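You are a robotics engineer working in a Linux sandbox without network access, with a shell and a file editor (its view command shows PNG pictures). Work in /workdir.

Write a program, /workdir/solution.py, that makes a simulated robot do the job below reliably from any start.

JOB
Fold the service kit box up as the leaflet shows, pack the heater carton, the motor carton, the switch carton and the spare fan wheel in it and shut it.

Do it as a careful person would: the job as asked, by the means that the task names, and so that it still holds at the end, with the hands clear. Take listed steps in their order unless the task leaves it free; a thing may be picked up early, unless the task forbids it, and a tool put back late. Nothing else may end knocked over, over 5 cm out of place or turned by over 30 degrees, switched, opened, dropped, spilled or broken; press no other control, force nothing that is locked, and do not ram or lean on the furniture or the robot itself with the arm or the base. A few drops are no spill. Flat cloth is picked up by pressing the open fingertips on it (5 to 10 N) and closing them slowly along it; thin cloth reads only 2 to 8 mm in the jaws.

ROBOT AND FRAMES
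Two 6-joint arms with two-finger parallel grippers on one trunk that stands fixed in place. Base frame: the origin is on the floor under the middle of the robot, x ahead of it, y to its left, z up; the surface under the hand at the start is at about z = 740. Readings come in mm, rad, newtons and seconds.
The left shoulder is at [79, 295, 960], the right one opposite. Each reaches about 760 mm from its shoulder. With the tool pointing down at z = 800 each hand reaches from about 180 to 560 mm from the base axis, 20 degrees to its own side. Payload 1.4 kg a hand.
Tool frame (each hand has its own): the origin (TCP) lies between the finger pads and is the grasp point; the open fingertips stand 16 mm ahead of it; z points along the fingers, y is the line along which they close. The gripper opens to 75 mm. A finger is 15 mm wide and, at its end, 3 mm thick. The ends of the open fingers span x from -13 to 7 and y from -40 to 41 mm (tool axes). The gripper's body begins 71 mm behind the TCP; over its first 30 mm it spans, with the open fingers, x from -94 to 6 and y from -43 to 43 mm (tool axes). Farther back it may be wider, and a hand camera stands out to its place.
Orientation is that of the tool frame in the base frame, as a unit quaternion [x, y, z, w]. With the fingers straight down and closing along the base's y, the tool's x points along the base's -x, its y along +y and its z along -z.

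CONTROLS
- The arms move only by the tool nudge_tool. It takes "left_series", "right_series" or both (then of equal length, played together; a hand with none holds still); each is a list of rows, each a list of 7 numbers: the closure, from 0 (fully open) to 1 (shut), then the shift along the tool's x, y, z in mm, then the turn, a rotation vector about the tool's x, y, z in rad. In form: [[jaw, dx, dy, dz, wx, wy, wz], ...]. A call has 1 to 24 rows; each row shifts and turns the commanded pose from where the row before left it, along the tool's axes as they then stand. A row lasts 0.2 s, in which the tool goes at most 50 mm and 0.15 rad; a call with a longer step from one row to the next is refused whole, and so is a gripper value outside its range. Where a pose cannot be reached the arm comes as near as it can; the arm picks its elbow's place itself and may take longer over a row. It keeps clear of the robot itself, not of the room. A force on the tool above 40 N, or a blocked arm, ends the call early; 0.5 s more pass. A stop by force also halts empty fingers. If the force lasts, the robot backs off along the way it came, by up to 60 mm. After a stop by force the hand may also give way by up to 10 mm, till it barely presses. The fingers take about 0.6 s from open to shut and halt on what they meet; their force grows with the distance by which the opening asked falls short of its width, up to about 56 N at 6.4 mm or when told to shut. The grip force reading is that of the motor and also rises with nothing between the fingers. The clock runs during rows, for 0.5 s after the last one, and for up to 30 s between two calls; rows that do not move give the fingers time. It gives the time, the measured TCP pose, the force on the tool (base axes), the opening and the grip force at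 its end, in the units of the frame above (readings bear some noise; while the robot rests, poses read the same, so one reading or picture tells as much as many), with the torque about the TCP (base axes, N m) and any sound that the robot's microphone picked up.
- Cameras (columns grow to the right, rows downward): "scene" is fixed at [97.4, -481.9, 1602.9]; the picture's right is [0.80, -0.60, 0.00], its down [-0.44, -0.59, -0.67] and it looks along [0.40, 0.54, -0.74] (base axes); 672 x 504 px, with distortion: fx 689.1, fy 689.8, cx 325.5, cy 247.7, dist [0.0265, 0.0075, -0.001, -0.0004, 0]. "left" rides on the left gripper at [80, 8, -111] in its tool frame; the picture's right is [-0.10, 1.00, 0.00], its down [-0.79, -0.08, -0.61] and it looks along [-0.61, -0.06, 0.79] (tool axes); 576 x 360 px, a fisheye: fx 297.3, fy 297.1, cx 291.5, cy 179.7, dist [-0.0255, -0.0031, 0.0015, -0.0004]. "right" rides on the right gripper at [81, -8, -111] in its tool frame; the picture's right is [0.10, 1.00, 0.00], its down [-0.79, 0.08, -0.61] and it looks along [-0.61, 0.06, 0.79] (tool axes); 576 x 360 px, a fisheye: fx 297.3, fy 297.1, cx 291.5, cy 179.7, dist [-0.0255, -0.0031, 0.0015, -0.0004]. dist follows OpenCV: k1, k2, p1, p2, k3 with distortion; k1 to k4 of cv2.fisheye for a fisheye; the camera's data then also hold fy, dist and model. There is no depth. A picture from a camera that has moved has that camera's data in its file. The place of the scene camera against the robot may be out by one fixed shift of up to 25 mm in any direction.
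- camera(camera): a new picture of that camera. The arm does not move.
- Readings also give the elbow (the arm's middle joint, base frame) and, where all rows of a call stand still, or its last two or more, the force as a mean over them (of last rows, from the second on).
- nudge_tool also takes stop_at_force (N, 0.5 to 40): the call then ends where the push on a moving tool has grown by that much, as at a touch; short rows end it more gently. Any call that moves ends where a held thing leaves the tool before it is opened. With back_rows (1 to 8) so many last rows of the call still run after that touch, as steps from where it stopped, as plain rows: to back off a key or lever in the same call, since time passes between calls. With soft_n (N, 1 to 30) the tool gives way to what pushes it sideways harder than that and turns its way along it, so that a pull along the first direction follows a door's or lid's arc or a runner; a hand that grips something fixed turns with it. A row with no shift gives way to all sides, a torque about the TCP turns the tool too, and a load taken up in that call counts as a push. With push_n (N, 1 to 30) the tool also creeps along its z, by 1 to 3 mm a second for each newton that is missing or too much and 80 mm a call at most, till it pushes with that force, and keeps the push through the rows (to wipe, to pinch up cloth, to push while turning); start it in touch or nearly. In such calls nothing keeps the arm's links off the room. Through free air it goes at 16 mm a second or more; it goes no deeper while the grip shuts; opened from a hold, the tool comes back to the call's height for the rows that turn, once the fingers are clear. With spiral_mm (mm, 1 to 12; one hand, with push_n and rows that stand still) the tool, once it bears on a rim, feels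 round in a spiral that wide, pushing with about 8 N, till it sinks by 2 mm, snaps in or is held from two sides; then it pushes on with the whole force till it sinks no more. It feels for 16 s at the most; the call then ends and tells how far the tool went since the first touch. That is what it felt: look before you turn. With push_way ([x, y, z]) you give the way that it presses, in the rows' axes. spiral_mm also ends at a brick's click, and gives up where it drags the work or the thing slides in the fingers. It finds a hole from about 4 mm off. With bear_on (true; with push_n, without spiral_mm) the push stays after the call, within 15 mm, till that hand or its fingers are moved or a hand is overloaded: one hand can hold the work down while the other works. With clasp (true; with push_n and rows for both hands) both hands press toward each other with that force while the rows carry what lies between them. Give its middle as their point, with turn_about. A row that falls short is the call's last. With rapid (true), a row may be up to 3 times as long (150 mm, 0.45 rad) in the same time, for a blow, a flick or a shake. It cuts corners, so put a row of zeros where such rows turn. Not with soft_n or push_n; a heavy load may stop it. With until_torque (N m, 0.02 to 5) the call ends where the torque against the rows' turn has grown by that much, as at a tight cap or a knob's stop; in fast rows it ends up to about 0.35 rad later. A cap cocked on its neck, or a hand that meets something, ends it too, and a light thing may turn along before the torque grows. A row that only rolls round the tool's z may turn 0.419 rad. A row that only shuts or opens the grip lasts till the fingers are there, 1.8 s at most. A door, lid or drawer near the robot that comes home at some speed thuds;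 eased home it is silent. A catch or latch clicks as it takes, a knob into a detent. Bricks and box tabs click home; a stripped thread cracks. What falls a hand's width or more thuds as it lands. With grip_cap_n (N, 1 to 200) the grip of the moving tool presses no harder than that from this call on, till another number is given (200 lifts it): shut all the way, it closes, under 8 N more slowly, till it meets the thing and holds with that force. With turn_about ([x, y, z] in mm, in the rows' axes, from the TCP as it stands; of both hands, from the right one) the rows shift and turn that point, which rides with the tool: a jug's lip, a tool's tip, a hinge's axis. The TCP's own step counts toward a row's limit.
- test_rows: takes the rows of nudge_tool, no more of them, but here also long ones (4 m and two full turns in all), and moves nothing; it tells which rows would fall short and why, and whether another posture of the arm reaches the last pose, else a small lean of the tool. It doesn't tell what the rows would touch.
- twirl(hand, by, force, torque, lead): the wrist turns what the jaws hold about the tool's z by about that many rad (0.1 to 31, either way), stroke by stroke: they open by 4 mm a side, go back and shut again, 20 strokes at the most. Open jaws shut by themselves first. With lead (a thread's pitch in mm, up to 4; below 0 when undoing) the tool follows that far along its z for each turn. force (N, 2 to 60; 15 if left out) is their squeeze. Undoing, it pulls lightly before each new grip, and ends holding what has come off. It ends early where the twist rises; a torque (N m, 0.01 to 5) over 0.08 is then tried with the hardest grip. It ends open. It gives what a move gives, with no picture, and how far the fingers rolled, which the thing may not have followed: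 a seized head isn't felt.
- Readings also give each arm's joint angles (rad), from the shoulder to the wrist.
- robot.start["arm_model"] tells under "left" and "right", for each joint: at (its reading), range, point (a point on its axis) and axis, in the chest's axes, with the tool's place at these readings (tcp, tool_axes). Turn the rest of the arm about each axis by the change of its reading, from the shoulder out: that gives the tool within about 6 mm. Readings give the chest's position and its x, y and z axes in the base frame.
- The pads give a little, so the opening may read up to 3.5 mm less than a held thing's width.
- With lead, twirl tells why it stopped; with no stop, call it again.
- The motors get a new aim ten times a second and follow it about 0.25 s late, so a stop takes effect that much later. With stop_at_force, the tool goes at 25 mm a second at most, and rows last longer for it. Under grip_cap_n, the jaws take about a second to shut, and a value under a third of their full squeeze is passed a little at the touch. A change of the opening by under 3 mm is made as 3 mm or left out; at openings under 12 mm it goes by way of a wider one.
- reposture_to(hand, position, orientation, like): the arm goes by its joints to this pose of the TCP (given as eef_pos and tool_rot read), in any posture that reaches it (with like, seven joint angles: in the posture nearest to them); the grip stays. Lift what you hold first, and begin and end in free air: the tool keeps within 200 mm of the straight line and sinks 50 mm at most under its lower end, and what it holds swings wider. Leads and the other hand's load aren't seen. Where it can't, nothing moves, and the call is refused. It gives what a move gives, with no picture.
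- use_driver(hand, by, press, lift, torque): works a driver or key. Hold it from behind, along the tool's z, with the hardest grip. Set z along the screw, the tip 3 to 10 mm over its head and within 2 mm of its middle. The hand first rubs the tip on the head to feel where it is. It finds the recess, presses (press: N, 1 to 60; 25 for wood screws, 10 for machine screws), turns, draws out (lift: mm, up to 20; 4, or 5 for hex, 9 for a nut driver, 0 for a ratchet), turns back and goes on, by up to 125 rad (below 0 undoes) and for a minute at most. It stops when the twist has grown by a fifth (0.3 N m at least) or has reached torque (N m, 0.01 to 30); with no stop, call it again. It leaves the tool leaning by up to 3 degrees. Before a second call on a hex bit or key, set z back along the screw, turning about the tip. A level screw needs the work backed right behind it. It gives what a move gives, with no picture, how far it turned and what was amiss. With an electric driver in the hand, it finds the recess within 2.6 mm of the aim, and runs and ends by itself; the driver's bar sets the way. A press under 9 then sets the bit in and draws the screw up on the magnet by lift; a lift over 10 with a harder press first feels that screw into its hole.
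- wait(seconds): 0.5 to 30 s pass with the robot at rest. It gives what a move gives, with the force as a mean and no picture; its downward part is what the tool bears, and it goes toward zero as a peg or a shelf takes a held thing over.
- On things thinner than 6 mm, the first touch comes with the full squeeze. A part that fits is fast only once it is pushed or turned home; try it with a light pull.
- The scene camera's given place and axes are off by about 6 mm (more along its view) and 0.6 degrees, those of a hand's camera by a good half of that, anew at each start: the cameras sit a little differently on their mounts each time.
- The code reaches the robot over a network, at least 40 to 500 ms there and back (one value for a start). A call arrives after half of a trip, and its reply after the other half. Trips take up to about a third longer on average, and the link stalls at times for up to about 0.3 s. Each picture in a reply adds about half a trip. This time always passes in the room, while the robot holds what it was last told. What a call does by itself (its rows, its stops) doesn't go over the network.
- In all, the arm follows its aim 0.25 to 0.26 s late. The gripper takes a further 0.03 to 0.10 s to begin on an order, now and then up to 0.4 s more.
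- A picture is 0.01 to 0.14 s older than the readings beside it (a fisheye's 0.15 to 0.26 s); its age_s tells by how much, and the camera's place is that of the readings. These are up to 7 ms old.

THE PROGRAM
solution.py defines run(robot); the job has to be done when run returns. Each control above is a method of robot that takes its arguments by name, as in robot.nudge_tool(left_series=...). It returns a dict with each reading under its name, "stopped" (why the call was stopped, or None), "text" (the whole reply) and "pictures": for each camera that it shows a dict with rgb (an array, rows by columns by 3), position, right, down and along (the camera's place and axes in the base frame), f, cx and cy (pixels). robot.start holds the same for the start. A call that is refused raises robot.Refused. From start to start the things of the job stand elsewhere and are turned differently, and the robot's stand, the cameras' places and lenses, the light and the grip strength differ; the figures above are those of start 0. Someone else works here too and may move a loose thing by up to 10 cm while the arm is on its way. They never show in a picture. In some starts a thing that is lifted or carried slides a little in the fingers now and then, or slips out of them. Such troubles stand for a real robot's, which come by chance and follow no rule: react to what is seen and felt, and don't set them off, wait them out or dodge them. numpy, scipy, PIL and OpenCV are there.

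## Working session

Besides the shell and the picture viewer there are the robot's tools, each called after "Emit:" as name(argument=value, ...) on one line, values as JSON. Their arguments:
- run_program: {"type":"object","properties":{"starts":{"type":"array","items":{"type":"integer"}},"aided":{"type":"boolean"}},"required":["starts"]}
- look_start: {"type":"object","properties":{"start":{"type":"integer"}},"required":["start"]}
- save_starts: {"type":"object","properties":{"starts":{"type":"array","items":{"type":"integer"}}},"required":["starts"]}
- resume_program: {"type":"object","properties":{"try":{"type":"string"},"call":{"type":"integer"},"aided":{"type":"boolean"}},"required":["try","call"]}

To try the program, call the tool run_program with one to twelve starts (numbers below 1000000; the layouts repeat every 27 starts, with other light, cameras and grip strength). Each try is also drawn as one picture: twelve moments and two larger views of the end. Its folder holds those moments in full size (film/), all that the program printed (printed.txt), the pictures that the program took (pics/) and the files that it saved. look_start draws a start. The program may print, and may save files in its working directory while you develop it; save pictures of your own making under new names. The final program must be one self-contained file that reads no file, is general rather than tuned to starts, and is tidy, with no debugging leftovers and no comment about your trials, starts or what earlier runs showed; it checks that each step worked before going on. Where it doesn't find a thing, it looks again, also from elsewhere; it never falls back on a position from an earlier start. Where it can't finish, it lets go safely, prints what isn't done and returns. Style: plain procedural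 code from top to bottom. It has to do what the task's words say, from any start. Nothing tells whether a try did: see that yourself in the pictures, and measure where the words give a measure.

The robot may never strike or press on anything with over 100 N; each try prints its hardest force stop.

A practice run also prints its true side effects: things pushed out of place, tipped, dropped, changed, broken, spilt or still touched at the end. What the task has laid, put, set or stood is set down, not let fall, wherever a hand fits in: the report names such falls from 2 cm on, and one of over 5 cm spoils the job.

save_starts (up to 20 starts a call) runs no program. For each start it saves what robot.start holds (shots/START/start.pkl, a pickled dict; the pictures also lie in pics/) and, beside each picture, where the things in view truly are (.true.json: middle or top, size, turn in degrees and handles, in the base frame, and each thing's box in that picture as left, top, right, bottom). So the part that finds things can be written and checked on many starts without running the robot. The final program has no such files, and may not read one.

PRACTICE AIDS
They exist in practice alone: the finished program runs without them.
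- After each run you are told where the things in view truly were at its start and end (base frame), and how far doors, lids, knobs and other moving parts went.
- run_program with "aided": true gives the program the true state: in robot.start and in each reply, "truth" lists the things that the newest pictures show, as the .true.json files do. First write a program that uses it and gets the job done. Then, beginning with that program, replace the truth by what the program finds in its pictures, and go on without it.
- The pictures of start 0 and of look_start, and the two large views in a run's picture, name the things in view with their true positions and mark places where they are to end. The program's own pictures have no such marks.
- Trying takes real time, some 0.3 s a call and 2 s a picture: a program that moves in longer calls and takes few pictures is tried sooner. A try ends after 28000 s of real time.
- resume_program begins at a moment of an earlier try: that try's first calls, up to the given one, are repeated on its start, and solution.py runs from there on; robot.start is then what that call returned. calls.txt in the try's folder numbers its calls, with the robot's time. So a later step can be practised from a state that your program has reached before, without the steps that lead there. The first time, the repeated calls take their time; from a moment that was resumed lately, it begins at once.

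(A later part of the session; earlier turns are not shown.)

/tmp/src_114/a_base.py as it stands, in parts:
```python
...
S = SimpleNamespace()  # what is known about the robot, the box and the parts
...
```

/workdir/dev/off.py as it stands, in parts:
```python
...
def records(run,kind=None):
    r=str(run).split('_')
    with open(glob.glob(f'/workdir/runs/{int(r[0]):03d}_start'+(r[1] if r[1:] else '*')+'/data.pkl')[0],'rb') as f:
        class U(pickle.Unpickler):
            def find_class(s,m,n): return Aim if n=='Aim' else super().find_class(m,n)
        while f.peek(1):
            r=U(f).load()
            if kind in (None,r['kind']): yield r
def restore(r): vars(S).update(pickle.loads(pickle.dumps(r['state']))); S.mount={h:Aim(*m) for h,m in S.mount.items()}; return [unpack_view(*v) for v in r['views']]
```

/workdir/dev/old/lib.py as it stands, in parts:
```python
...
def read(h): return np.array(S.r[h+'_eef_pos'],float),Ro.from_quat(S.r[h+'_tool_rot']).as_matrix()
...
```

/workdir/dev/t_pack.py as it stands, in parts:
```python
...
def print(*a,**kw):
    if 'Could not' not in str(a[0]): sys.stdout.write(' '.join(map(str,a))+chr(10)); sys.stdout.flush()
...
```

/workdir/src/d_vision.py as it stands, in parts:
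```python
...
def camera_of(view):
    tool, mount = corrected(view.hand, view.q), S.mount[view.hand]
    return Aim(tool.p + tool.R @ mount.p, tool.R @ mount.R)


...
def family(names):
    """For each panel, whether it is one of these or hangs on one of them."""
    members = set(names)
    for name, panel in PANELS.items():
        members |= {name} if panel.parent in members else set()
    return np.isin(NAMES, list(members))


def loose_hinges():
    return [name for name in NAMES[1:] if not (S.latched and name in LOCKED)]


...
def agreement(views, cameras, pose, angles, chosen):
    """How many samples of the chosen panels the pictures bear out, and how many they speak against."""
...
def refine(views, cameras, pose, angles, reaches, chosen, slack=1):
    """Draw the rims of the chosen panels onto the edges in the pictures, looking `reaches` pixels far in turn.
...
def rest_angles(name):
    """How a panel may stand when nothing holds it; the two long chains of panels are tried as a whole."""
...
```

```bash
cd /workdir; sed -n 1,330p src/e_fold.py
```

```text
# ---------------------------------------------------------------- trying, checking and trying again

def withdraw(hand):
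    """Let go of whatever the hand holds or presses and go home."""
    if S.carried and S.carried[0] == hand:
        set_down(hand)
    if np.linalg.norm(S.aim[hand].p - home(hand).p) > 1:
        here = actual(hand)._replace(width=opening(hand) + 20 * (opening(hand) > .8))
        go(hand, [here, here, eased(hand, clear_of(here, 55, 25), .08)], step=12)
        go_home(hand)


def back_off():
    for hand in 2 * sorted(HANDS, key=lambda hand: -actual(hand).p[2]):
        try:
            withdraw(hand)
        except Trouble as trouble:
            print(f'The {hand} hand is hindered: {trouble}')


def insist(task, done, act, tries=4, anyway=False):
    """Act until the task is seen to be done, and with `anyway` at least once. `act` is told how often it was tried."""
    for tried in range(tries):
        if not anyway and done():
            return
        try:
            act(tried)
            anyway = False
        except Trouble as trouble:
            print(f'Could not {task} this time: {trouble}')
            back_off()
            if S.sightings:
                review(PANELS)
    if not done():
        raise GiveUp(task)


def work_on_box(task, done, act, tries=4, anyway=False, end=0):
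    """Insist on a task at the working place. After a miss, an `end` of the box is brought toward easy reach."""
    def attempt(tried):
        if S.place is not None:
            centre_box(np.add(S.place, (14 * end * (tried > 0), 0, 0)), 9 if tried else 24)
        act(tried)

    insist(task, done, attempt, tries, anyway)


def fold_to(name, least, how, wanted=0):
    """Work on a panel until it stays at `least`; one try is made in any case if it falls short of `wanted`."""
    work_on_box(f'fold the {name}', lambda: S.angles[name] >= least, lambda tried: how(name, tried),
                anyway=S.angles[name] < wanted, end=np.sign(PANELS[name].hinge[0]))


# ---------------------------------------------------------------- holding the blank down and moving it

def hold_aim(hand, spot, shape, press=None, lift=0):
    p = in_box([*spot, CARD], np.eye(3)).p
    R = pointing(hand, p, *shape)
    return Aim(p + UP * (lift + 4 * np.hypot(*R[:2, 2])), R, 0, press and press * unit(.2 * R[:, 2] - UP))


def swept(option):
    aims = [clear_of(aim) for aim in option.aims] + [aim for aim in option.aims if aim.force is not None]
    return np.vstack([arm_balls(option.hand, *command(option.hand, aim)) for aim in aims])


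def with_hold(options, spots, skip=0):
    """Choose one of the options, and press the blank down with the other hand where it is not in the way."""
    lying = [name for name, (R, _) in folded(S.angles).items() if R[2, 2] > cos(12)]
    shapes = list(itertools.product((10, 25, 40), (-40, -20, 0, 20, 40), (0, -55, 55, -105, 105)))
    holds, pairs = {}, []
    for hand in {other(work.hand) for work in options[:30]}:
        found = ranked(((hand, [hold_aim(hand, spot, shape, lift=75), hold_aim(hand, spot, shape, 20)],
                         (shape[0] + abs(shape[1])) / 900 + rank / 200, (spot, shape))
                        for rank, spot in enumerate(spots) for shape in shapes), lying, gap=8)
        holds[hand] = [(hold, swept(hold._replace(aims=hold.aims[1:]))) for hold in found]
    for work in options[:30]:
        balls, scored = swept(work), []
        for hold, held in holds[other(work.hand)]:
            gap = min(70, apart(balls, held))
            score = min(work.score, hold.score, (gap - 15) / 100) + .2 * (work.score + hold.score + gap / 300)
            scored.append((score, hold, work))
        pairs += sorted(scored, key=lambda pair: -pair[0])[:1]
    pairs.sort(key=lambda pair: -pair[0])
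    playable = list(itertools.islice((pair[1:] for pair in pairs[:15] if passable(*pair[1:])), skip + 1))
    if not playable:
        raise Trouble('the two arms do not get there together')
    hold, work = playable[-1]
    travel(hold.hand, hold.aims[0])
    go(hold.hand, [hold_aim(hold.hand, *hold.shape, lift=12)])
    go(hold.hand, [hold_aim(hold.hand, *hold.shape), hold.aims[1]], step=5)
    return work


def finish(hand, unsure=()):
    """Take the working hand and then the holding hand away, and see how the box stands."""
    go_home(hand)
    holder = other(hand)
    if S.aim[holder].force is not None:
        go(holder, [clear_of(S.aim[holder]), clear_of(S.aim[holder], 75)], step=15)
    review(unsure)


def upright(name, lean, flip):
    """Fingers down and closing across the hinge of a panel, leaning along that hinge."""
    return turn(PANELS[name].out, lean) @ frame(-UP, flip * hinge_axis(name))


def on_hinge(name, offset):
    return PANELS[name].hinge + offset * abs(hinge_axis(name))


def wall_aim(pose, angle, name, offset, R, width, lift=0):
    """Fingers astride a side; they go deeper while it is still free to lean out and slip from them."""
    p = on_hinge(name, offset) + 30 * cos(angle) * PANELS[name].out + UP * (lift + (30 if S.latched else 18))
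    return in_box(p, R, width, pose=pose)


def offset_to(goal):
    return np.r_[goal[:2] - S.pose[:2], wrap(goal[2] - S.pose[2])]


def shift_box(goal, tried):
    """Take the box by a standing side and slide it to the goal, or as far toward it as the arm allows."""
    walls, width = [name for name in SIDES if S.angles[name] > 45], 32 if S.latched else 56
    shapes = [(name, offset, upright(name, lean, flip), abs(lean) / 300) for name in walls
              for offset in (-20, 20) for lean in (-20, 0, 20) for flip in (1, -1)]

    def plan(share, name, *grip):
        start = wall_aim(S.pose, S.angles[name], name, *grip, width)
        end = wall_aim(S.pose + share * offset_to(goal), 90, name, *grip, width, 3)
        return [clear_of(start, back=65), start, end, clear_of(end, back=65)]

    _, hand, aims, (share, *grip) = choose(ranked(
        (hand, plan(share, *shape[:3]), shape[3] + (1 - share) / 2, (share, *shape[:3]))
        for hand in HANDS for shape in shapes for share in (1, .6, .3)), tried // 2)
    travel(hand, aims[0])
    look(hand)
    aims, way = plan(share, *grip), share * offset_to(goal)
    go(hand, aims[:2], step=12)
    set_jaws(hand, 0, grip_cap_n=200)
    if not 1 < opening(hand) < 8:
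        raise Trouble('the side is not between the fingers')
    go(hand, [wall_aim(S.pose + way * k, 90, *grip, 0, 3) for k in np.linspace(0, 1, 5)[1:]], step=12, spin=.08)
    end = aims[2]._replace(width=0)
    go(hand, [end._replace(p=end.p + (end.p - actual(hand).p) * (.8, .8, 0))])
    S.pose = S.pose + way
    set_jaws(hand, width)
    go(hand, aims[3:], step=12)
    finish(hand, walls)


# Where both arms reach the box well: how far ahead, how far away from the lid hand, and how far the lid is turned to it.
FOLDING, TIPPING, SHUTTING = (400, 35, 82), (408, 30, 82), (400, 45, 92)


def work_pose(place):
    return np.multiply(place, (1., S.mirror, -S.mirror))


def centre_box(place, tolerance):
    goal, tolerances = work_pose(place), itertools.count(tolerance, 3)
    insist('bring the box in front of the robot', lambda: abs(offset_to(goal) * (1, 1, 3)).max() < next(tolerances),
           lambda tried: shift_box(goal, tried), 6)


def work_at(place, tolerance):
    S.place = place
    centre_box(place, tolerance)


# ---------------------------------------------------------------- raising a panel from the table

def scoop_aim(name, offset, R, inside, tilt, span, press=0, lift=0, width=None, share=0, pull=0):
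    """One fingertip on the card, `inside` from the crease, the other `span` farther out; tilted about the first."""
    out, T = PANELS[name].out, turn(hinge_axis(name), tilt)
    inner = on_hinge(name, offset) + UP * (CARD / 2 + lift + 6 * abs(R[2, 0])) - out * inside
    R = T @ R
    force = press * unit(.45 * R[:, 2] * (tilt > 10) - UP) - pull * out if press else None
    return in_box(inner + T @ out * span / 2, R, span if width is None else width, force, inner + T @ out * span * share)


def scoop_options(name, offsets, hands, tilts=(48, 42, 36)):
    length, candidates = PANELS[name].length, []
    for hand, offset, lean, flip, tilt in itertools.product(hands, offsets, range(-30, 31, 6), (1, -1), tilts):
        shape = name, offset, upright(name, lean, flip)
        aims = [scoop_aim(*shape, 10, 0, length + 17, lift=70), scoop_aim(*shape, 0, -3, length, 20),
                scoop_aim(*shape, 0, tilt, length, 16)]
        candidates.append((hand, aims, abs(lean) / 400 + (48 - tilt) / 120, (shape, tilt)))
    return ranked(candidates, [name], depth=41, gap=6)


def ratchet(option, goal, strokes=8):
    """Pinch a panel between its crease and its edge and tilt it up, stroke by stroke, until it stays at `goal`.
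    From so near, the fingers tell better than the camera how far it has come."""
    hand, (shape, tilt) = option.hand, option.shape
    name, length = shape[0], PANELS[shape[0]].length

    def aim(*place, **more):
        return scoop_aim(*shape, *place, **more)

    travel(hand, option.aims[0])
    look(hand)
    go(hand, [aim(10, 0, length + 17, lift=20)], step=15)
    angle = max(0, S.angles[name])
    for _ in range(strokes):
        span = length * cos(angle + 3) + CARD * sin(angle)
        go(hand, [aim(8, -3, span + 17, lift=8), aim(8, -3, span + 17), aim(8, -3, span + 17, 20, share=.35)], step=5)
        if angle < 10:
            width, pull = length - 5, 5
            go(hand, [aim(8 - 2 * k, -3, length + 8 - 2 * k, 20, width=length + 9 - 2.8 * k, share=.35)
                      for k in range(5)], step=2, grip_cap_n=200)
        else:
            width, pull = 0, 0
            go(hand, [aim(2, -3, span + 2, 19, width=0, share=.2)] * 6, step=4, grip_cap_n=15)
            span = opening(hand)
        go(hand, [aim(0, 6, span, 20, width=width, pull=pull), aim(0, .55 * tilt, span, 19, width=width, pull=pull),
                  aim(0, tilt, span, 16, width=width)], step=4, spin=.045)
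        span = opening(hand)
        if span < 1.5 or S.reply[hand + '_finger_force'] < 3.5:
            angle += 2  # the edge has slipped from the finger
        else:
            angle = 62 if span < 20 else .68 * (tilt + angle) - 10.5
        wide = min(length + 17, span + 45)
        go(hand, [aim(0, tilt - 20, span, 8, width=width), aim(0, tilt - 20, span, 2, width=span + 4),
                  aim(5, tilt - 22, wide, lift=6), aim(8, 0, wide, lift=14)], step=8, spin=.07)
        S.angles[name] = angle
        if angle >= goal:
            break
        look(hand)
    go(hand, [clear_of(S.aim[hand], 65)], step=15)
    finish(hand, [name])


# ---------------------------------------------------------------- pushing a raised panel over

def crease_torque(name, angle):
    """What it takes to bend a crease that far, in N mm."""
    length = np.ptp(PANELS[name].outline @ hinge_axis(name)[:2])
    return 2.3 * length * np.radians(min(angle, .35 * angle + 10.4))


def push_aim(name, angles, spot, R, push=0, gap=0, fingers=SHUT_FINGERS):
    """Shut fingers against the outer face of a panel, with their tips at the blank's point `spot`."""
    axes, shift = folded(bent(angles))[name]
    points = np.array([*spot[:2], 0]) + fingers @ R.T @ axes
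    points = points[outside(points[:, :2], PANELS[name].outline) < .5]
    touch = points[points[:, 2].argmax()]
    p = np.maximum(shift + axes @ [*spot[:2], -touch[2] - gap], (-np.inf, -np.inf, CARD))
    return in_box(p, R, 0, axes[:, 2] * push if push else None, shift + axes @ [*touch[:2], 0])


def one_finger(R, direction):
    """The shut fingers' surface without the back of the finger that lies toward `direction`."""
    keep = SHUT_FINGERS[:, 1] * (R[:, 1] @ direction) < 0
    return SHUT_FINGERS * np.c_[np.ones(len(keep)), keep, np.ones(len(keep))]


def push_shapes(spot, facing, weight):
    """Ways for either hand to point down at a spot: hand, tool axes, penalty. Tool x should lie toward `facing`."""
    p = in_box(spot, np.eye(3)).p
    for hand, lean, side, roll in itertools.product(HANDS, (0, 12, 24), (-15, 0, 15), (0, -50, 50, -100, 100)):
        R = to_box(Aim(p, pointing(hand, p, lean, side, roll))).R
        yield hand, R, (lean + abs(side)) / 200 + weight * (1 - R[:, 0] @ facing)


def push(plan, shapes, spots, tried, unsure, steady=False, **clearance):
    """Hold the blank at one of `spots` and play a plan, which gives the ways in, along and out for a shape."""
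    def outline(shape):
        way_in, arc, way_out = plan(*shape)
        return [*way_in[:2], arc[0], arc[len(arc) * 5 // 9], arc[-1], way_out[0]]

    options = ranked(((hand, outline(shape), penalty, shape) for hand, shape, penalty in shapes), **clearance)
    _, hand, aims, shape = with_hold(options, spots, tried)
    travel(hand, aims[0])
    look(hand)
    way_in, arc, way_out = plan(*shape)
    go(hand, way_in, step=12)
    lead = 0
    for first in range(0, len(arc), 2):
        lead = follow(hand, arc[first:first + 2], lead * steady, step=8, spin=.08)
    follow(hand, arc[-1:], lead * steady, step=8)
    go(hand, way_out, step=12)
    finish(hand, unsure)


def crease_side(name, tried):
    """Push a side far over, so that it springs back to nearly upright."""
    panel, far = PANELS[name], 132
    radius = panel.length - 16

    def plan(offset, R, weight):
        def aim(angle, *load):
            return push_aim(name, {name: angle}, on_hinge(name, offset) + panel.out * radius, R, *load)

        start = S.angles[name]
        arc = [aim(angle, .6 * crease_torque(name, angle) / np.interp(angle, [90, 115], [panel.length, radius])
                   * min(1, (angle - start) / (.35 * angle + 10.4)))
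               for angle in np.linspace(start, far, int((far - start) / 12) + 2)]
        press = aim(150, 1)._replace(force=box_frame()[1] @ (-.2 * panel.out - UP) * weight)
        way_out = [press] * 6 + [aim(132, 4), aim(110, 1.5, 2), aim(88, 0, 12), clear_of(aim(88, 0, 12), 60)]
        return [clear_of(aim(start, 0, 12), 70), aim(start, 0, 12)], arc, way_out

    shapes = [(hand, (offset, R, weight), penalty + (22 - weight) / 50) for offset in (-35, 0, 35) for weight in (22, 17)
              for hand, R, penalty in push_shapes(on_hinge(name, offset), -panel.out, .1)]
    across = -panel.out[0]
    spots = [(45 * across, 0), (45 * across, 45), (45 * across, -45), (30 * across, 93), (30 * across, -93)]
    push(plan, shapes, spots, tried, [name], steady=True)


def nudge_side(name, tried):
    """Stand a side upright again after the work on its ears has let it sag."""
    spot = on_hinge(name, -35) + PANELS[name].out * 32

    def plan(R):
        start, end = (push_aim(name, {name: angle}, spot, R, 0, 12) for angle in (S.angles[name], 78))
        return [clear_of(start, 70), start], [push_aim(name, {name: 92}, spot, R, 3)], [end, clear_of(end, 70)]

    shapes = [(hand, (R,), penalty) for hand, R, penalty in push_shapes(spot, UP, 0)]
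    push(plan, shapes, [(0, 25), (-30, 25), (30, 25), (0, 60), (0, 93)], 0, [name])


def fold_ear(name, tried, far=145):
    """Swing an ear round, well past the right angle."""
    panel = PANELS[name]
    side = panel.parent

    def plan(R):
        def aim(angle, *load):
            give = np.interp(angle, [0, 30, 90, 150], [0, 6, 0, -6]) * (S.angles['front'] < 60)
```

```bash
cd /workdir; python dev/show.py 114_4 306 1.5 t; cat dev/t_why.py | head -30
```

```text
# t_why.py action dx,dy,dh ... : the best options of an action and what limits them
src=open('/workdir/dev/t_plan.py').read().split('names=sys.argv')[0]; exec(src)
def why(hand,aim):
    sent=command(hand,aim); m={'table':(hand_points(aim.p,aim.R,aim.width or 0)[HAND[:,2]<-61,2].min()-TABLE)/100}
    if aim.force is not None: m['lead']=1.25-np.linalg.norm(sent[0]-aim.p)/100; m['twist']=3*(.36-np.linalg.norm(turn_vector(sent[1]@aim.R.T)))
    for t,(p,R) in zip('sa',[sent]+[aim[:2]]*(aim.force is not None)):
        q,st=inverse(hand,p,R); m[t+'str']=st/100; pts=hand_points(p,R,40); trunk=np.interp(pts[:,2],[850,930],[178,150])-25*(HAND[:,0]>55)
        m[t+'trunk']=(pts[:,0]-trunk).min()/150; m[t+'wrist']=(forward(hand,q)[3][3:,0].min()-165)/200
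        for j in range(6): m[f'{t}j{j+1}']=min(q[j]-LOW[j],HIGH[j]-q[j])
    k=min(m,key=m.get); return f'{k}={m[k]:.2f}'
def passable(*o):
    x=o[-1]; print('  ',x.hand[0],f'{x.score:.2f}',[v for v in (x.shape if isinstance(x.shape,tuple) else ()) if np.isscalar(v)],I(to_box(x.aims[1]).R[:,2]*100),*[why(x.hand,a) for a in x.aims],
      f'gap {apart(swept(o[0]._replace(aims=o[0].aims[1:])),swept(o[1])):.0f} hold {o[0].score:.2f} {o[0].shape}' if len(o)>1 else ''); raise Done
for n in sys.argv[1].split(','):
  ang,head,tol,act=ACT[n]; S.angles=dict(ang); S.latched=ang['top']>50
  for d in sys.argv[2:]:
    S.pose=work_pose(head)+eval(d); print(n,d,end='')
    try: act()
    except Done: pass
    except Trouble as t: print('  ',t)
```

View /workdir/v/s.png

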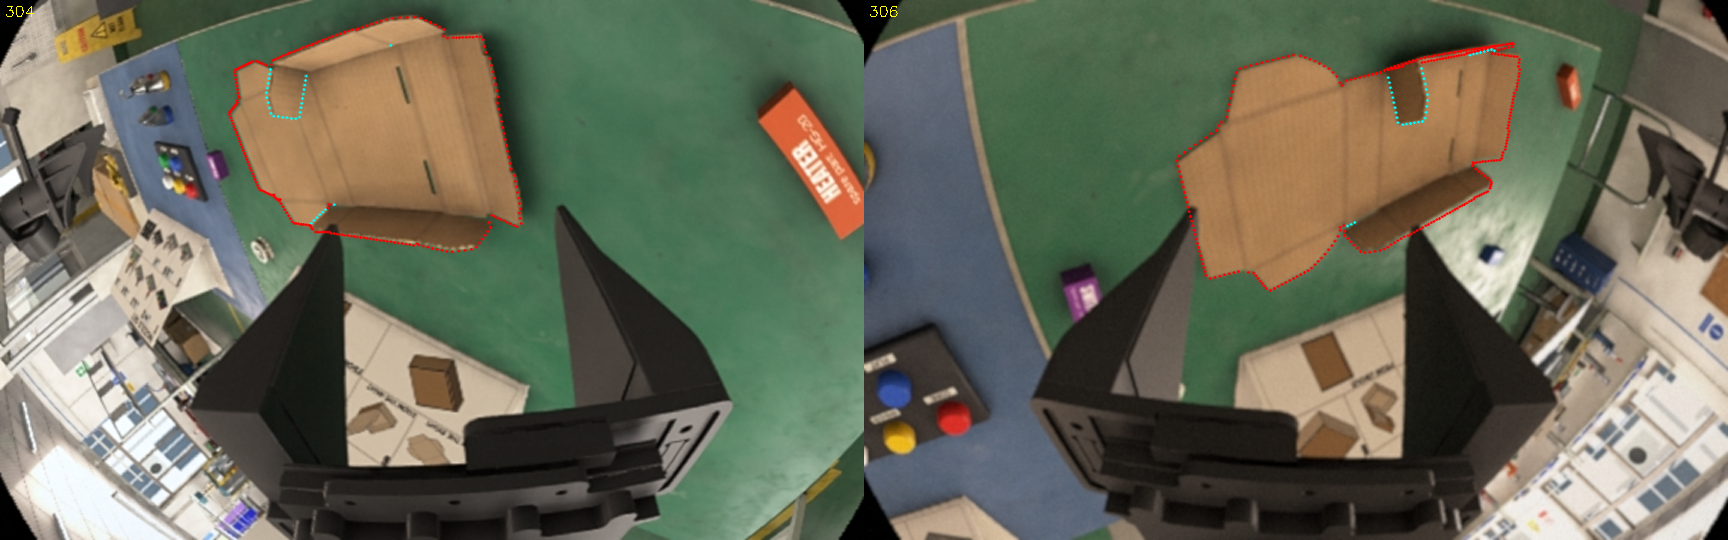

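```bash
cd /workdir; sed -n '/^def rim_strength/,/^def refine/p' src/d_vision.py; sed -n 330,345p src/e_fold.py; cat dev/t_box.py | head -30; cat > /tmp/t.py <<'E'
exec(open('/workdir/dev/off.py').read())
for r in records('114_4','box'):
    if r['n'] in (306,351):
        vs=restore(r); unsure=r['unsure']; print(unsure, {k:round(v) for k,v in S.angles.items() if v}, {k:round(v) for k,v in r['tangles'].items() if v})
        cameras, angles = [camera_of(view) for view in vs], dict(S.angles)
        cameras, pose, angles = refine(vs, cameras, S.pose, angles, (16, 8, 4), ~family(unsure))
        for name in [n for n in loose_hinges() if n in unsure]:
            sc=[(g[name],)+tuple(agreement(vs,cameras,pose,{**angles,**g},family([name]))) for g in rest_angles(name)]
            print(name,' '.join(f'{a:.0f}:{f:.0f}/{m:.0f}' for a,f,m in sc))
            angles[name]=max(sc,key=lambda s:s[1]-.4*s[2]-abs(s[0]-angles[name])/12)[0]
E
python /tmp/t.py
```

```text
def rim_strength(view, pixels, normals, backed, offsets):
    """How much the picture looks like each rim at these offsets along its normal (1 is a clear edge), and whether it
    shows card or table there at all."""
    def beside(image, distance):
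        return sample(image, pixels[:, None] + normals[:, None] * (offsets + distance)[:, None])

    card_in, card_out, table_out = beside(view.card, -2), beside(view.card, 2.5), beside(view.table, 2.5)
    on_table = (beside(view.warmth, -.75) - beside(view.warmth, .75)) / 20 * table_out
    on_card = abs(beside(view.shade, -.75) - beside(view.shade, .75)) / .1 * card_out
    known = np.minimum(card_in + beside(view.table, -2), card_out + table_out)
    return np.where(backed[:, None], on_card, on_table) * card_in, known


def agreement(views, cameras, pose, angles, chosen):
    """How many samples of the chosen panels the pictures bear out, and how many they speak against."""
    places, found, missed = placed(pose, angles), 0, 0
    within = chosen[MODEL.fill_panel]
    for view, camera in zip(views, cameras):
        _, pixels, normals, backed = visible_rims(view, camera, places, chosen)
        strength, known = rim_strength(view, pixels, normals, backed, np.array([-1., 0, 1]))
        support, weight = np.clip(strength.max(1, initial=0), 0, 1), np.where(backed, .5, 1) * known[:, 1]
        fill = project(view, camera, carried_by(places, MODEL.fill_panel[within], MODEL.fill[within]))
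        found += weight @ support
        missed += weight @ (1 - support) + 6 * sample(view.table, fill).sum()
    return found, missed


def refine(views, cameras, pose, angles, reaches, chosen, slack=1):
            give = np.interp(angle, [0, 30, 90, 150], [0, 6, 0, -6]) * (S.angles['front'] < 60)
            return push_aim(name, {name: angle, side: S.angles[side] + give}, panel.hinge + panel.out * 42, R, *load)

        start = S.angles[name]
        arc = [aim(angle, crease_torque(name, angle) / 42) for angle in np.linspace(start, far, int((far - start) / 15) + 2)]
        way_out = [aim(far - 25), aim(far - 50, 0, 2), aim(80, 0, 8)]
        return [clear_of(aim(start, 0, 10), 75), aim(start, 0, 10)], arc, way_out + [clear_of(way_out[-1], 70)]

    corner = np.sign(panel.hinge) * (86.5, 65.5, 0)
    shapes = [(hand, (R,), penalty) for hand, R, penalty in push_shapes(corner, -np.sign(corner) * (.2, 1, 0), .15)]
    away = -panel.out[1]
    spots = [(0, 35 * away), (45, 35 * away), (-45, 35 * away), (0, 0)]
    if away > 0 or S.angles['front'] < 20:
        spots.insert(0, (0, 93 * away))
    push(plan, shapes, spots, tried, [name, side])

# t_box.py RUN_start [filter] : replays the recorded looks
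exec(open('/workdir/dev/off.py').read())
import os
exec(os.environ.get('PATCH',''))
E={'look':[], 'review':[]}; A={'look':[], 'review':[]}; bad=[]; t=time.time()
for run in sys.argv[1].split(','):
  for r in records(run,'box'):
    if r['tpose'] is None: continue
    views=restore(r); S.latched=bool(r['state'].get('latched')); kind='look' if len(views)==1 else 'review'
    if kind=='review' and os.environ.get('K')=='look': last=r['tangles']; continue
    if 'ratchet' in r['where'] and r['unsure'] and kind=='look': S.angles[r['unsure'][0]]=last.get(r['unsure'][0],0)+12
    last=r['tangles']; S.parts={}; see_box(views,r['unsure']); d=np.r_[S.pose[:2]-r['tpose'][:2],wrap(S.pose[2]-r['tpose'][2])]; E[kind].append(d)
    for n in r['unsure']:
        if n in r['tangles']:
            e=S.angles[n]-r['tangles'][n]; A[kind].append(e)
            if abs(e)>8: bad.append(f"{run}#{r['n']}:{n}={S.angles[n]:.0f}/{r['tangles'][n]:.0f}")
    if abs(d).max()>7: bad.append(f"{run}#{r['n']}:{I(d)}")
for k in E:
    if E[k]: e=np.array(E[k]); print(k,len(e),'mean',e.mean(0).round(1),'rms',np.sqrt((e**2).mean(0)).round(2),'med',np.median(abs(e),0).round(2),'angle med',np.median(np.abs(A[k])).round(1),'p90',np.percentile(np.abs(A[k]),90).round(1))
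print(*bad,f'{time.time()-t:.0f}s')
['near back ear', 'near side'] {'inner': 29, 'near side': 72, 'far side': 82} {'top': 0, 'inner': 26, 'back': 0, 'near side': 62, 'near front ear': 0, 'near back ear': 83, 'far side': 81, 'far front ear': -5, 'far back ear': -6, 'far wing': 0}
near side 0:0/484 5:0/488 8:0/486 10:0/492 12:0/492 15:0/490 18:1/488 20:1/485 22:1/475 25:1/466 28:1/451 30:1/430 32:1/414 35:1/408 38:1/399 40:1/390 42:2/378 45:2/359 48:2/341 50:3/305 52:3/229 55:4/118 58:11/64 60:39/46 62:52/19 65:55/23 68:38/41 70:33/78 72:27/84 75:26/85 78:25/85 80:25/91 82:27/96 85:27/102 88:28/102 90:44/113 92:35/123 95:32/122 98:28/122 100:25/120 102:24/119
near back ear 0:11/9 5:16/12 8:13/15 10:11/17 12:10/19 15:10/20 18:9/21 20:9/21 22:9/21 25:8/21 28:8/21 30:8/21 32:8/21 35:8/21 38:9/21 40:9/20 42:9/20 45:9/20 48:9/20 50:9/20 52:9/20 55:10/19 58:11/19 60:12/18 62:13/16 65:14/15 68:15/14 70:15/14 72:16/14 75:17/12 78:19/10 80:20/9 82:20/9 85:20/10 88:19/10 90:19/11 92:16/14 95:13/17 98:12/18 100:11/19 102:10/20
['near back ear', 'near side'] {'inner': 30, 'near side': 74, 'near back ear': 2, 'far side': 82} {'top': 0, 'inner': 26, 'near side': 62, 'near front ear': 0, 'near back ear': 88, 'far side': 81, 'far front ear': -5, 'far back ear': -6, 'far wing': 0}
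near side 0:0/551 5:1/548 8:1/548 10:1/544 12:1/538 15:1/533 18:1/528 20:1/524 22:1/519 25:1/514 28:1/504 30:1/490 32:2/471 35:2/441 38:3/403 40:3/377 42:2/362 45:2/339 48:2/315 50:4/286 52:4/237 55:6/135 58:12/44 60:36/30 62:60/20 65:47/22 68:43/54 70:35/93 72:28/106 75:27/103 78:25/105 80:26/113 82:26/114 85:41/120 88:36/131 90:32/133 92:25/133 95:23/132 98:20/131 100:19/130 102:19/127
near back ear 0:8/14 5:16/11 8:15/13 10:14/15 12:12/17 15:11/19 18:10/19 20:10/19 22:10/20 25:9/20 28:8/21 30:8/22 32:8/22 35:8/22 38:8/22 40:8/21 42:8/21 45:8/21 48:8/21 50:8/21 52:8/21 55:8/21 58:9/20 60:10/19 62:11/18 65:12/17 68:12/16 70:13/15 72:14/15 75:15/13 78:17/11 80:19/9 82:20/8 85:20/8 88:20/8 90:20/8 92:20/8 95:17/10 98:14/13 100:12/15 102:11/16
```

```bash
cd /workdir; f() { grep -v 'travel\|settle\|go_home:' | sed 's/:[0-9]*</</' | cut -c1-${1:-150}; }; sed -n '/fold the near side try 0 (call 4/,/step 5 /p' runs/114_start4/log.txt | f | grep -v 'withdraw\|with_hold<\|finish<' | head -50; sed -n 346,520p src/e_fold.py
```

```text
=== fold the near side try 0 (call 460, step 4)
   OPT push<nudge_side left 0.21  z0,0,-100 x71,70,0 43 hold 0,93
   SEE#467 look<push 412,31,-82 NFE=81 err [-0.1, -1.7, -0.2]  tip 0,-1,-1
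#468 push<nudge_side l:148,-32,6 e-1,3,3 F0,-1,0 o0 g39 | 
#469 push<nudge_side l:99,-32,33 e-3,3,-1 F6,-4,-1 o0 g39 | NS=92
#470 push<nudge_side l:100,-32,33 e-3,3,-1 F3,1,0 o0 g39 | 
#471 push<nudge_side l:129,-37,93 e2,-2,-2 F0,0,-2 o0 g39 | NS=67
   SEE#482 review<finish 412,32,-82 NS=68 err [-1.1, -0.9, 0.8] 
=== fold the near side try 1 (call 482, step 4)
   OPT push<nudge_side left 0.30  z0,0,-100 x71,71,0 58 hold 0,93
   SEE#489 look<push 413,31,-83 NS=64 err [-0.8, -2.2, 0.4]  tip 1,-1,-1
#490 push<nudge_side l:143,-35,11 e-1,0,2 F1,-1,1 o0 g43 | 
#491 push<nudge_side l:99,-33,34 e-3,2,0 F3,0,2 o0 g43 | NS=92
#492 push<nudge_side l:99,-33,34 e-3,2,0 F5,0,0 o0 g42 | 
#493 push<nudge_side l:130,-35,92 e2,0,-3 F0,0,-2 o0 g43 | NS=66
   SEE#504 review<finish 413,32,-82 NS=66 err [-0.5, -0.8, 0.5] 
=== fold the near side try 2 (call 504, step 4)
   OPT push<nudge_side left 0.30  z0,0,-100 x70,71,0 54 hold 0,93
   SEE#511 look<push 413,31,-83 NS=63 err [-0.3, -1.8, 0.4]  tip 1,-1,-1
#512 push<nudge_side l:143,-33,9 e-1,2,1 F0,-1,2 o0 g46 | 
#513 push<nudge_side l:99,-34,34 e-4,1,-1 F5,-2,0 o0 g46 | NS=92
#514 push<nudge_side l:99,-34,34 e-4,1,0 F4,-1,-1 o0 g46 | 
#515 push<nudge_side l:130,-36,92 e2,-1,-3 F0,-2,-1 o0 g46 | NS=66
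   SEE#526 review<finish 414,33,-83 NS=66 err [-0.6, -0.2, 0.2] 
=== fold the near side try 3 (call 526, step 4)
   OPT push<nudge_side left 0.30  z0,0,-100 x70,72,0 55 hold 0,93
   SEE#533 look<push 414,32,-83 NS=63 NBE=92 err [-0.2, -1.6, 0.0]  tip 1,-1,-1
#534 push<nudge_side l:144,-33,11 e0,2,3 F-2,2,0 o0 g39 | 
#535 push<nudge_side l:98,-33,34 e-4,2,0 F2,2,0 o0 g39 | NS=92
#536 push<nudge_side l:98,-33,34 e-4,2,0 F3,0,0 o0 g39 | 
#537 push<nudge_side l:130,-35,93 e3,0,-2 F1,-1,-1 o0 g39 | NS=72
   SEE#548 review<finish 415,33,-83 NS=72 err [-0.7, -0.2, 0.9] 
=== fold the far side try 0 (call 548, step 4)
   OPT push<nudge_side left 0.24  z-18,11,-98 x38,92,4 39 hold 0,93
   SEE#555 look<push 417,31,-84 inner=29 err [1.6, -2.2, 0.5]  tip 0,0,-1
#556 push<nudge_side l:-131,-35,23 e-2,0,3 F-2,0,0 o0 g46 | 
#557 push<nudge_side l:-93,-37,27 e4,-2,-7 F-2,0,-2 o0 g46 | back=2 FS=92
#558 push<nudge_side l:-93,-37,27 e3,-2,-7 F-3,0,-2 o0 g45 | 
#559 push<nudge_side l:-118,-34,91 e3,1,-6 F-7,4,-2 o0 g46 | back=-0 FS=82
   SEE#570 review<finish 414,33,-83 inner=26 FS=82 err [-0.4, -0.8, 0.2] 
##### step 5 fold the front wall (call 570) t=1013

def iron_wing(name, tried):
    """Lay a wing flat on the lid, so that it springs back to just over upright and slips into the tray."""
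    panel, far = PANELS[name], 178
    axis = hinge_axis(name)

    def plan(offset, side, roll, most):
        start = S.angles[name]

        def aim(angle, load=0, gap=0, back=0):
            lean = np.interp(angle, [70, 110, 150], [-5, most / 3, most] if abs(roll) < 50 else [10, .6 * most, most])
            R = turn(axis, lean) @ turn(panel.out, side) @ turn(UP, roll) @ frame(-UP, panel.out)
            radius = np.interp(angle, [70, 150, 178], [15, 17, 23])
            force = (crease_torque(name, angle) / np.interp(angle, [140, 165], [panel.length, radius])
                     * min(1, (angle - start) / (.4 * angle + 8.4)))
            return push_aim(name, {name: angle, 'back': back, 'lid': 0}, on_hinge(name, offset) + panel.out * radius,
                            R, force * load, gap)

        first, last = aim(start, 0, 12, S.angles['back']), aim(95, 0, 14, 8)
        return ([clear_of(first, 65), first, aim(start, back=S.angles['back'] / 2), aim(start)],
                [aim(angle, 1) for angle in np.linspace(start, far, 9)],
                [aim(155, .5), aim(135, .3, 1), aim(115, .1, 4), last, clear_of(last, 60)])

    rolls = [(roll, most, abs(roll) / 300 + (32 - most) / 150) for roll in (-30, 0, 30) for most in (32, 24)]
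    rolls += [(roll, most, .03 + (50 - most) / 150) for roll in (-105, -90, 90, 105) for most in (50, 44)]
    shapes = [(S.lid_hand, (offset, side, roll, most), abs(side) / 200 + penalty)
              for offset in (0, 14) for side in (-20, -10, 0, 10, 20) for roll, most, penalty in rolls]
    push(plan, shapes, TRAY_SPOTS, tried, [name, 'flap'], ignore=(name, 'lid'), gap=5)


TRAY_SPOTS = [(0, -35), (-40, -35), (40, -35)]


# ---------------------------------------------------------------- the front wall

SQUEEZES = 6, 6, 5, 4, 3, 7, 3, 0, 5, 0
ROLL_X = 58  # where along the wall the fingers work, so that the gripper's body comes to lie over the other tab


# Angles of the front wall, its top strip and the inner wall; the fingertip's reach along the inner wall; the tilt of
# the hand; its force inward and downward; and how far outside the front wall the other fingertip is, once it is open.
RAISE_WAY = ((4, 3, 40, 14, 45, 1, 0), (15, 5, 42, 15, 45, 1.4, -.7), (35, 8, 46, 18, 45, 2.9, .3),
             (55, 9, 48, 21, 45, 3.4, 1.8), (68, 11, 52, 24, 50, 2.6, 2.7, 8))
OVER_WAY = ((83, 9, 50, 36, 50, 3, 1.7, 0), (84, 11, 64, 37, 37, 2.2, 2.5, 0), (85, 12, 80, 36, 22, 1.4, 4.5, 0))
PRESS_WAY = ((86, 10, 92, 36, 12, 1, 8, 1), (87, 10, 98, 36, 8, 0, 14, 1), (88, 10, 104, 36, 4, 0, 20, 2),
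             (89, 12, 111, 37, 0, 0, 23, 2), (89, 14, 118, 37, 0, 0, 26, 2))
BARRED_ABOVE = 70, 60, 47, 43, 34  # a fingertip still higher than this after each press is held up by the ears


def roll_aim(R0, front, top, inner, reach, tilt, inward=0, down=0, gap=None):
    T, width = turn(EX, tilt), 0
    p = to_box(push_aim('inner', {'front': front, 'top': top, 'inner': inner}, (ROLL_X, -125 - reach), T @ R0,
                        fingers=SHUT_FINGERS if gap is None else one_finger(R0, -EY))).p
    if gap is not None:
        normal = np.array([0, sin(front), cos(front)])
        width = ((p - PANELS['front'].hinge) @ normal + CARD / 2 + gap) / (T @ EY @ normal)
    return in_box(p - T @ EY * width / 2, T @ R0, width, inward * EY - down * UP, p)


def tip_inner_wall(hand, R0, lead, shift):
    """Press the inner wall down over the ears. They bar its way unless the front wall is just short of upright."""
    def aim(way):
        aim = roll_aim(R0, *way)
        return aim._replace(p=aim.p + box_frame()[1] @ EY * shift)

    lead = trace(hand, [aim(way) for way in OVER_WAY for _ in range(2)], lead, step=6, spin=.08)
    for way, barred in zip(PRESS_WAY, BARRED_ABOVE):
        lead = follow(hand, [aim(way)] * 4, lead * (1, 1, 0), step=4, spin=.06)
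        height = actual(hand).p[2] - TABLE
        if not 34 < height < barred:
            break
    return height <= 34


def heel_aim(lean, height, width, press=0):
    """Fingers astride the doubled wall, leaning so far that the heel of the gripper bears on its top."""
    R, p = upright('inner', lean, -1), np.array([ROLL_X, -65, height])
    return in_box(p, R, width, -UP * press if press else None, p + R @ [-90, 0, -87])


def roll_front_wall(tried):
    """Stand the front wall up, roll its inner half over the ears and press until the tabs click into the slots."""
    hand, R0 = other(S.lid_hand), upright('inner', 16, -1)

    def plan():
        front, top, inner = (S.angles[name] for name in ('front', 'top', 'inner'))
        if front + top + inner > 135:
            astride = roll_aim(R0, front, top, inner, 26, 45, gap=10)
            return [clear_of(astride, 20, 55), clear_of(astride, 8, 10), astride]
        touch = roll_aim(R0, front, top, min(inner, 18 + front), np.interp(front, [0, 40], [34, 18]), 45)
        start = in_box(to_box(touch).p - 18 * EY, to_box(touch).R, 0)
        return [clear_of(start, 60), start, touch] + [roll_aim(R0, *way) for way in RAISE_WAY if way[0] > 1.2 * front]

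    outline = plan()[:2] + [roll_aim(R0, *way) for way in (RAISE_WAY[0], RAISE_WAY[3], OVER_WAY[0], PRESS_WAY[-1])]
    with_hold([Option(.2, hand, outline + [heel_aim(27, 17, 13, 27)], None)],
              [(0, 25), (0, 10), (-30, 25), (30, 25), (-30, 45), (0, 45)])
    travel(hand, outline[0])
    look(hand)
    go(hand, plan()[:2], step=8)
    lead = trace(hand, plan()[2:], gain=.7, step=6, spin=.08, grip_cap_n=200)
    S.angles.update(front=50, top=12, inner=50)  # where the wall springs back to if it does not lock
    if not any(tip_inner_wall(hand, R0, lead / 2, shift) for shift in (0, 3.5, -3.5, 7)):
        raise Trouble('the inner wall does not give way')
    go(hand, [roll_aim(R0, 90, 25, 133, 38, 0, 0, 6, 1)._replace(width=0)] * 7, step=4, spin=.06)
    S.angles.update(top=40, inner=70)
    if not 5 < opening(hand) < 20:
        raise Trouble('the inner wall did not come down')
    go(hand, [heel_aim(16, 22, 13)] * 3 + [heel_aim(27, 22, 13)] * 3, step=4, spin=.06)
    S.clicked = False
    for press in (14, 26):
        go(hand, [heel_aim(27, 17, 13, press)] * 5, step=4, spin=.06)
    for squeeze in SQUEEZES:  # a squeeze brings the tabs over their slots, and they drop in as it ends
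        S.latched = S.clicked
        for width in (8 if S.latched else squeeze, 13):
            go(hand, [heel_aim(27, 17, width, 27)] * 5, step=4, spin=.06)
        if S.latched:
            break
    S.latched = S.clicked
    go(hand, [heel_aim(27, 23, 13), heel_aim(27, 23, 30), eased(hand, clear_of(heel_aim(16, 23, 30), 55, 15), .08)], step=8)
    S.angles.update(LOCKED if S.latched else {})
    finish(hand, ['front', 'top', 'inner'] + SIDES + FRONT_EARS)


# ---------------------------------------------------------------- the back wall

def tip_aim(offset, R0, angle, width, press=0):
    """The fingers round the front wall of the tray, which is tipped by `angle` about the back wall's crease."""
    T, crease = turn(EX, -angle), on_hinge('back', offset)
    return in_box(crease + T @ [0, -134.5, 24], T @ R0, width, -UP * press if press else None, crease)


def crease_back_wall(tried):
    """Fold the back wall by tipping the tray up onto it and down again, with the table holding the lid."""
    shapes = [(offset, upright('inner', lean, flip), abs(lean) / 500)
              for offset in (0, -45, 45) for lean in range(-32, 33, 8) for flip in (1, -1)]
    candidates = [(S.lid_hand, [clear_of(tip_aim(offset, R0, 0, 36), back=60), tip_aim(offset, R0, 0, 36),
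                                tip_aim(offset, R0, 45, 9, 8), tip_aim(offset, R0, 88, 9, 8)],
                   penalty + abs(offset) / 1000, (offset, R0)) for offset, R0, penalty in shapes]
    _, hand, aims, grip = choose(ranked(candidates, ['front', 'top', 'inner'] + FRONT_EARS, gap=6), tried)
    travel(hand, aims[0])
    look(hand)
    go(hand, [tip_aim(*grip, 0, 36)], step=12)
    set_jaws(hand, 0, 6, grip_cap_n=22)
    if not 5 < opening(hand) < 16:
        raise Trouble('the front wall is not between the fingers')
    go(hand, [tip_aim(*grip, angle, 0, min(8, angle / 4)) for angle in (*range(11, 89, 11), 88)], step=12, spin=.09)
    go(hand, [tip_aim(*grip, angle, 0, 3) for angle in (*range(77, -1, -11), 0)], step=12, spin=.09)
    go(hand, [tip_aim(*grip, 0, width) for width in (0, 20, 36)] + [clear_of(tip_aim(*grip, 0, 36), back=60)], step=12)
    S.angles['back'] = 35
    finish(hand, ['back'])


def flatten_lid(tried):
    """Press the lid down onto the table again, where its wings and its flap can be pinched up."""
    def plan(R):
        def aim(back, press=0, lift=0):
            axes, shift = folded(bent({'back': back, 'lid': 0}))['lid']
            return in_box(shift + axes @ [0, 140, CARD + lift], R, 0, -axes[:, 2] * press if press else None)

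        start = S.angles['back']
        arc = [aim(start * k, press) for k, press in ((.7, 2), (.4, 4), (.1, 6), (0, 14))]
        return [clear_of(aim(start, 0, 15), 70), aim(start, 0, 15)], arc, [aim(0), clear_of(aim(0), 80)]

    shapes = [(hand, (R,), penalty) for hand, R, penalty in push_shapes(np.array([0, 140, 0]), UP, 0)
              if hand == S.lid_hand]
    push(plan, shapes, TRAY_SPOTS, tried, ['back'], ignore=('lid', 'back'), gap=8)
```

```bash
cd /workdir; f() { grep -v 'travel\|settle\|go_home:' | sed 's/:[0-9]*</</; s/<attempt//; s/roll_front_wall/roll/g' | cut -c1-${1:-150}; }; sed -n '/lock the front wall try 0/,/fold the near back ear/p' runs/114_start9/log.txt | f | grep -v 'withdraw\|finish<' | head -90
```

```text
=== lock the front wall try 0 (call 454, step 5)
#457 with_hold<with_hold r:0,44,20 e0,-1,3 F-1,1,1 o0 g41 | 
#458 with_hold<with_hold r:2,48,1 e2,3,-4 F0,0,19 o0 g42 | 
   OPT roll<fold_front_wall left 0.20  z28,68,-68 x96,-19,19 1 hold 0,45
   SEE#461 look<roll 396,32,-82  err [-1.1, 1.2, 0.3]  tip 0,1,0
#462 roll<fold_front_wall l:59,-180,4 e1,-1,1 F1,0,1 o0 g41 | 
#463 roll<fold_front_wall l:58,-164,2 e0,-2,-1 F-2,0,0 o0 g41 | 
#464 roll<fold_front_wall l:58,-145,8 e0,-4,-1 F-2,-3,0 o0 g41 | front=2 top=4 inner=35
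#465 roll<fold_front_wall l:58,-132,27 e-1,-1,-2 F-4,-2,-6 o0 g42 | front=12 top=7 inner=41
#466 roll<fold_front_wall l:58,-119,48 e-1,-2,-5 F-1,-2,-3 o0 g41 | front=31 inner=39
#467 roll<fold_front_wall l:57,-97,65 e-1,-3,-8 F0,-5,0 o0 g40 | front=54
#468 roll<fold_front_wall l:55,-86,65 e-4,-2,-3 F-1,-2,2 o35 g0 | front=70 NFE=83
#469 tip_inner_wall<roll l:56,-61,65 e-3,0,-2 F1,-2,1 o44 g0 | front=87 NFE=89 FFE=89
#470 tip_inner_wall<roll l:56,-61,65 e-5,1,-2 F-2,0,-1 o44 g0 | 
#471 tip_inner_wall<roll l:57,-56,63 e-5,2,1 F-1,-3,2 o44 g1 | front=91 inner=46 NFE=93 FFE=94
#472 tip_inner_wall<roll l:57,-56,63 e-6,3,3 F-1,-2,4 o44 g0 | 
#473 tip_inner_wall<roll l:57,-52,56 e-7,6,5 F0,-1,5 o41 g1 | top=13 inner=62 NFE=96 FFE=99
#474 tip_inner_wall<roll l:56,-53,55 e-9,8,6 F-4,3,4 o41 g1 | inner=64 FFE=97
#475 tip_inner_wall<roll l:57,-54,52 e-9,9,1 F1,-1,6 o41 g1 | top=11 inner=78 FFE=91
#476 tip_inner_wall<roll l:56,-57,41 e-11,7,-7 F0,2,8 o38 g2 | front=89 inner=104 NS=82 NFE=90 FFE=90
#477 tip_inner_wall<roll l:56,-58,35 e-12,4,-10 F0,-1,14 o38 g1 | top=17 inner=111 NS=83
#478 tip_inner_wall<roll l:51,-52,2 e-18,7,-38 F0,3,5 o39 g2 | top=22 inner=118 NS=85 FS=85
#479 roll<fold_front_wall l:49,-55,3 e-9,6,-19 F3,1,-2 o34 g49 | top=16 inner=126
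   TROUBLE the inner wall did not come down
   SEE#491 review<fold_front_wall 401,30,-83 top=19 inner=64 NS=73 NFE=92 FFE=92 err [2.8, -4.0, -0.4] top=19/9 inner=64/72 NFE=92/81 FFE=92/85 BAD
=== lock the front wall try 1 (call 491, step 5)
#494 with_hold<with_hold r:-2,25,21 e-2,0,3 F1,0,2 o0 g46 | 
#495 with_hold<with_hold r:3,27,1 e3,2,-5 F1,3,19 o0 g46 | 
   OPT roll<fold_front_wall left 0.20  z28,68,-68 x96,-19,19 1 hold 0,25
   SEE#498 look<roll 398,32,-83 NS=78 err [-0.3, -1.5, 0.2] top=17/9 inner=64/72 NFE=92/81 FFE=92/85 BAD tip 0,1,0
#499 roll<fold_front_wall l:56,-110,64 e-2,-2,1 F1,0,2 o0 g42 | 
#500 roll<fold_front_wall l:57,-93,62 e-1,-2,0 F1,0,-2 o0 g43 | 
#501 roll<fold_front_wall l:56,-87,62 e-3,-2,2 F2,-3,6 o35 g0 | front=55
#502 tip_inner_wall<roll l:59,-58,75 e0,3,10 F5,-2,6 o43 g0 | front=84 NFE=91 FFE=88
#503 tip_inner_wall<roll l:59,-57,74 e0,8,18 F3,-1,9 o43 g0 | front=86 inner=71 NFE=93
#504 tip_inner_wall<roll l:61,-51,71 e4,13,27 F3,-2,11 o43 g0 | front=90 NFE=98
#505 tip_inner_wall<roll l:56,-52,70 e1,18,35 F0,-1,14 o43 g0 | 
#506 tip_inner_wall<roll l:57,-53,48 e0,18,25 F1,-1,12 o41 g4 | top=6 inner=82
#507 tip_inner_wall<roll l:56,-55,47 e-2,18,19 F3,0,10 o41 g4 | front=88 inner=84
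#508 tip_inner_wall<roll l:55,-65,49 e-4,8,-2 F2,1,5 o40 g1 | front=78 top=11 inner=94 NS=81 NFE=87
#509 tip_inner_wall<roll l:55,-69,24 e-7,-5,-24 F1,2,4 o40 g1 | front=90 top=18 inner=132 NS=88 NFE=90 FS=88
#510 roll<fold_front_wall l:54,-66,20 e-4,-5,-2 F-3,1,4 o8 g58 | top=56 inner=123
#511 roll<fold_front_wall l:55,-65,23 e-3,0,1 F-4,3,-2 o12 g4 | top=50
#512 roll<fold_front_wall l:56,-66,21 e-2,-1,4 F2,-1,16 o12 g3 | top=52 inner=120
#513 roll<fold_front_wall l:57,-67,17 e-1,-2,0 F2,-1,26 o12 g4 | top=70 inner=104
#514 roll<fold_front_wall l:57,-68,17 e-1,-3,0 F-2,1,26 o9 g35 | top=72 inner=108
#515 roll<fold_front_wall l:57,-68,16 e-1,-3,-1 F1,-1,25 o13 g0 | top=86 inner=94 >> heard: click, click
#516 roll<fold_front_wall l:57,-68,16 e-1,-3,-1 F1,-1,26 o10 g11 | 
#517 roll<fold_front_wall l:57,-68,16 e-1,-3,-1 F0,-1,26 o13 g0 | top=89 inner=91 FFE=90
#518 roll<fold_front_wall l:53,-65,91 e-1,0,-1 F-3,2,0 o30 g0 | 
   SEE#529 review<finish 398,34,-84 FBE=83 err [-1.1, -0.7, 0.4] 
=== fold the near back ear try 0 (call 529, step 5)
```

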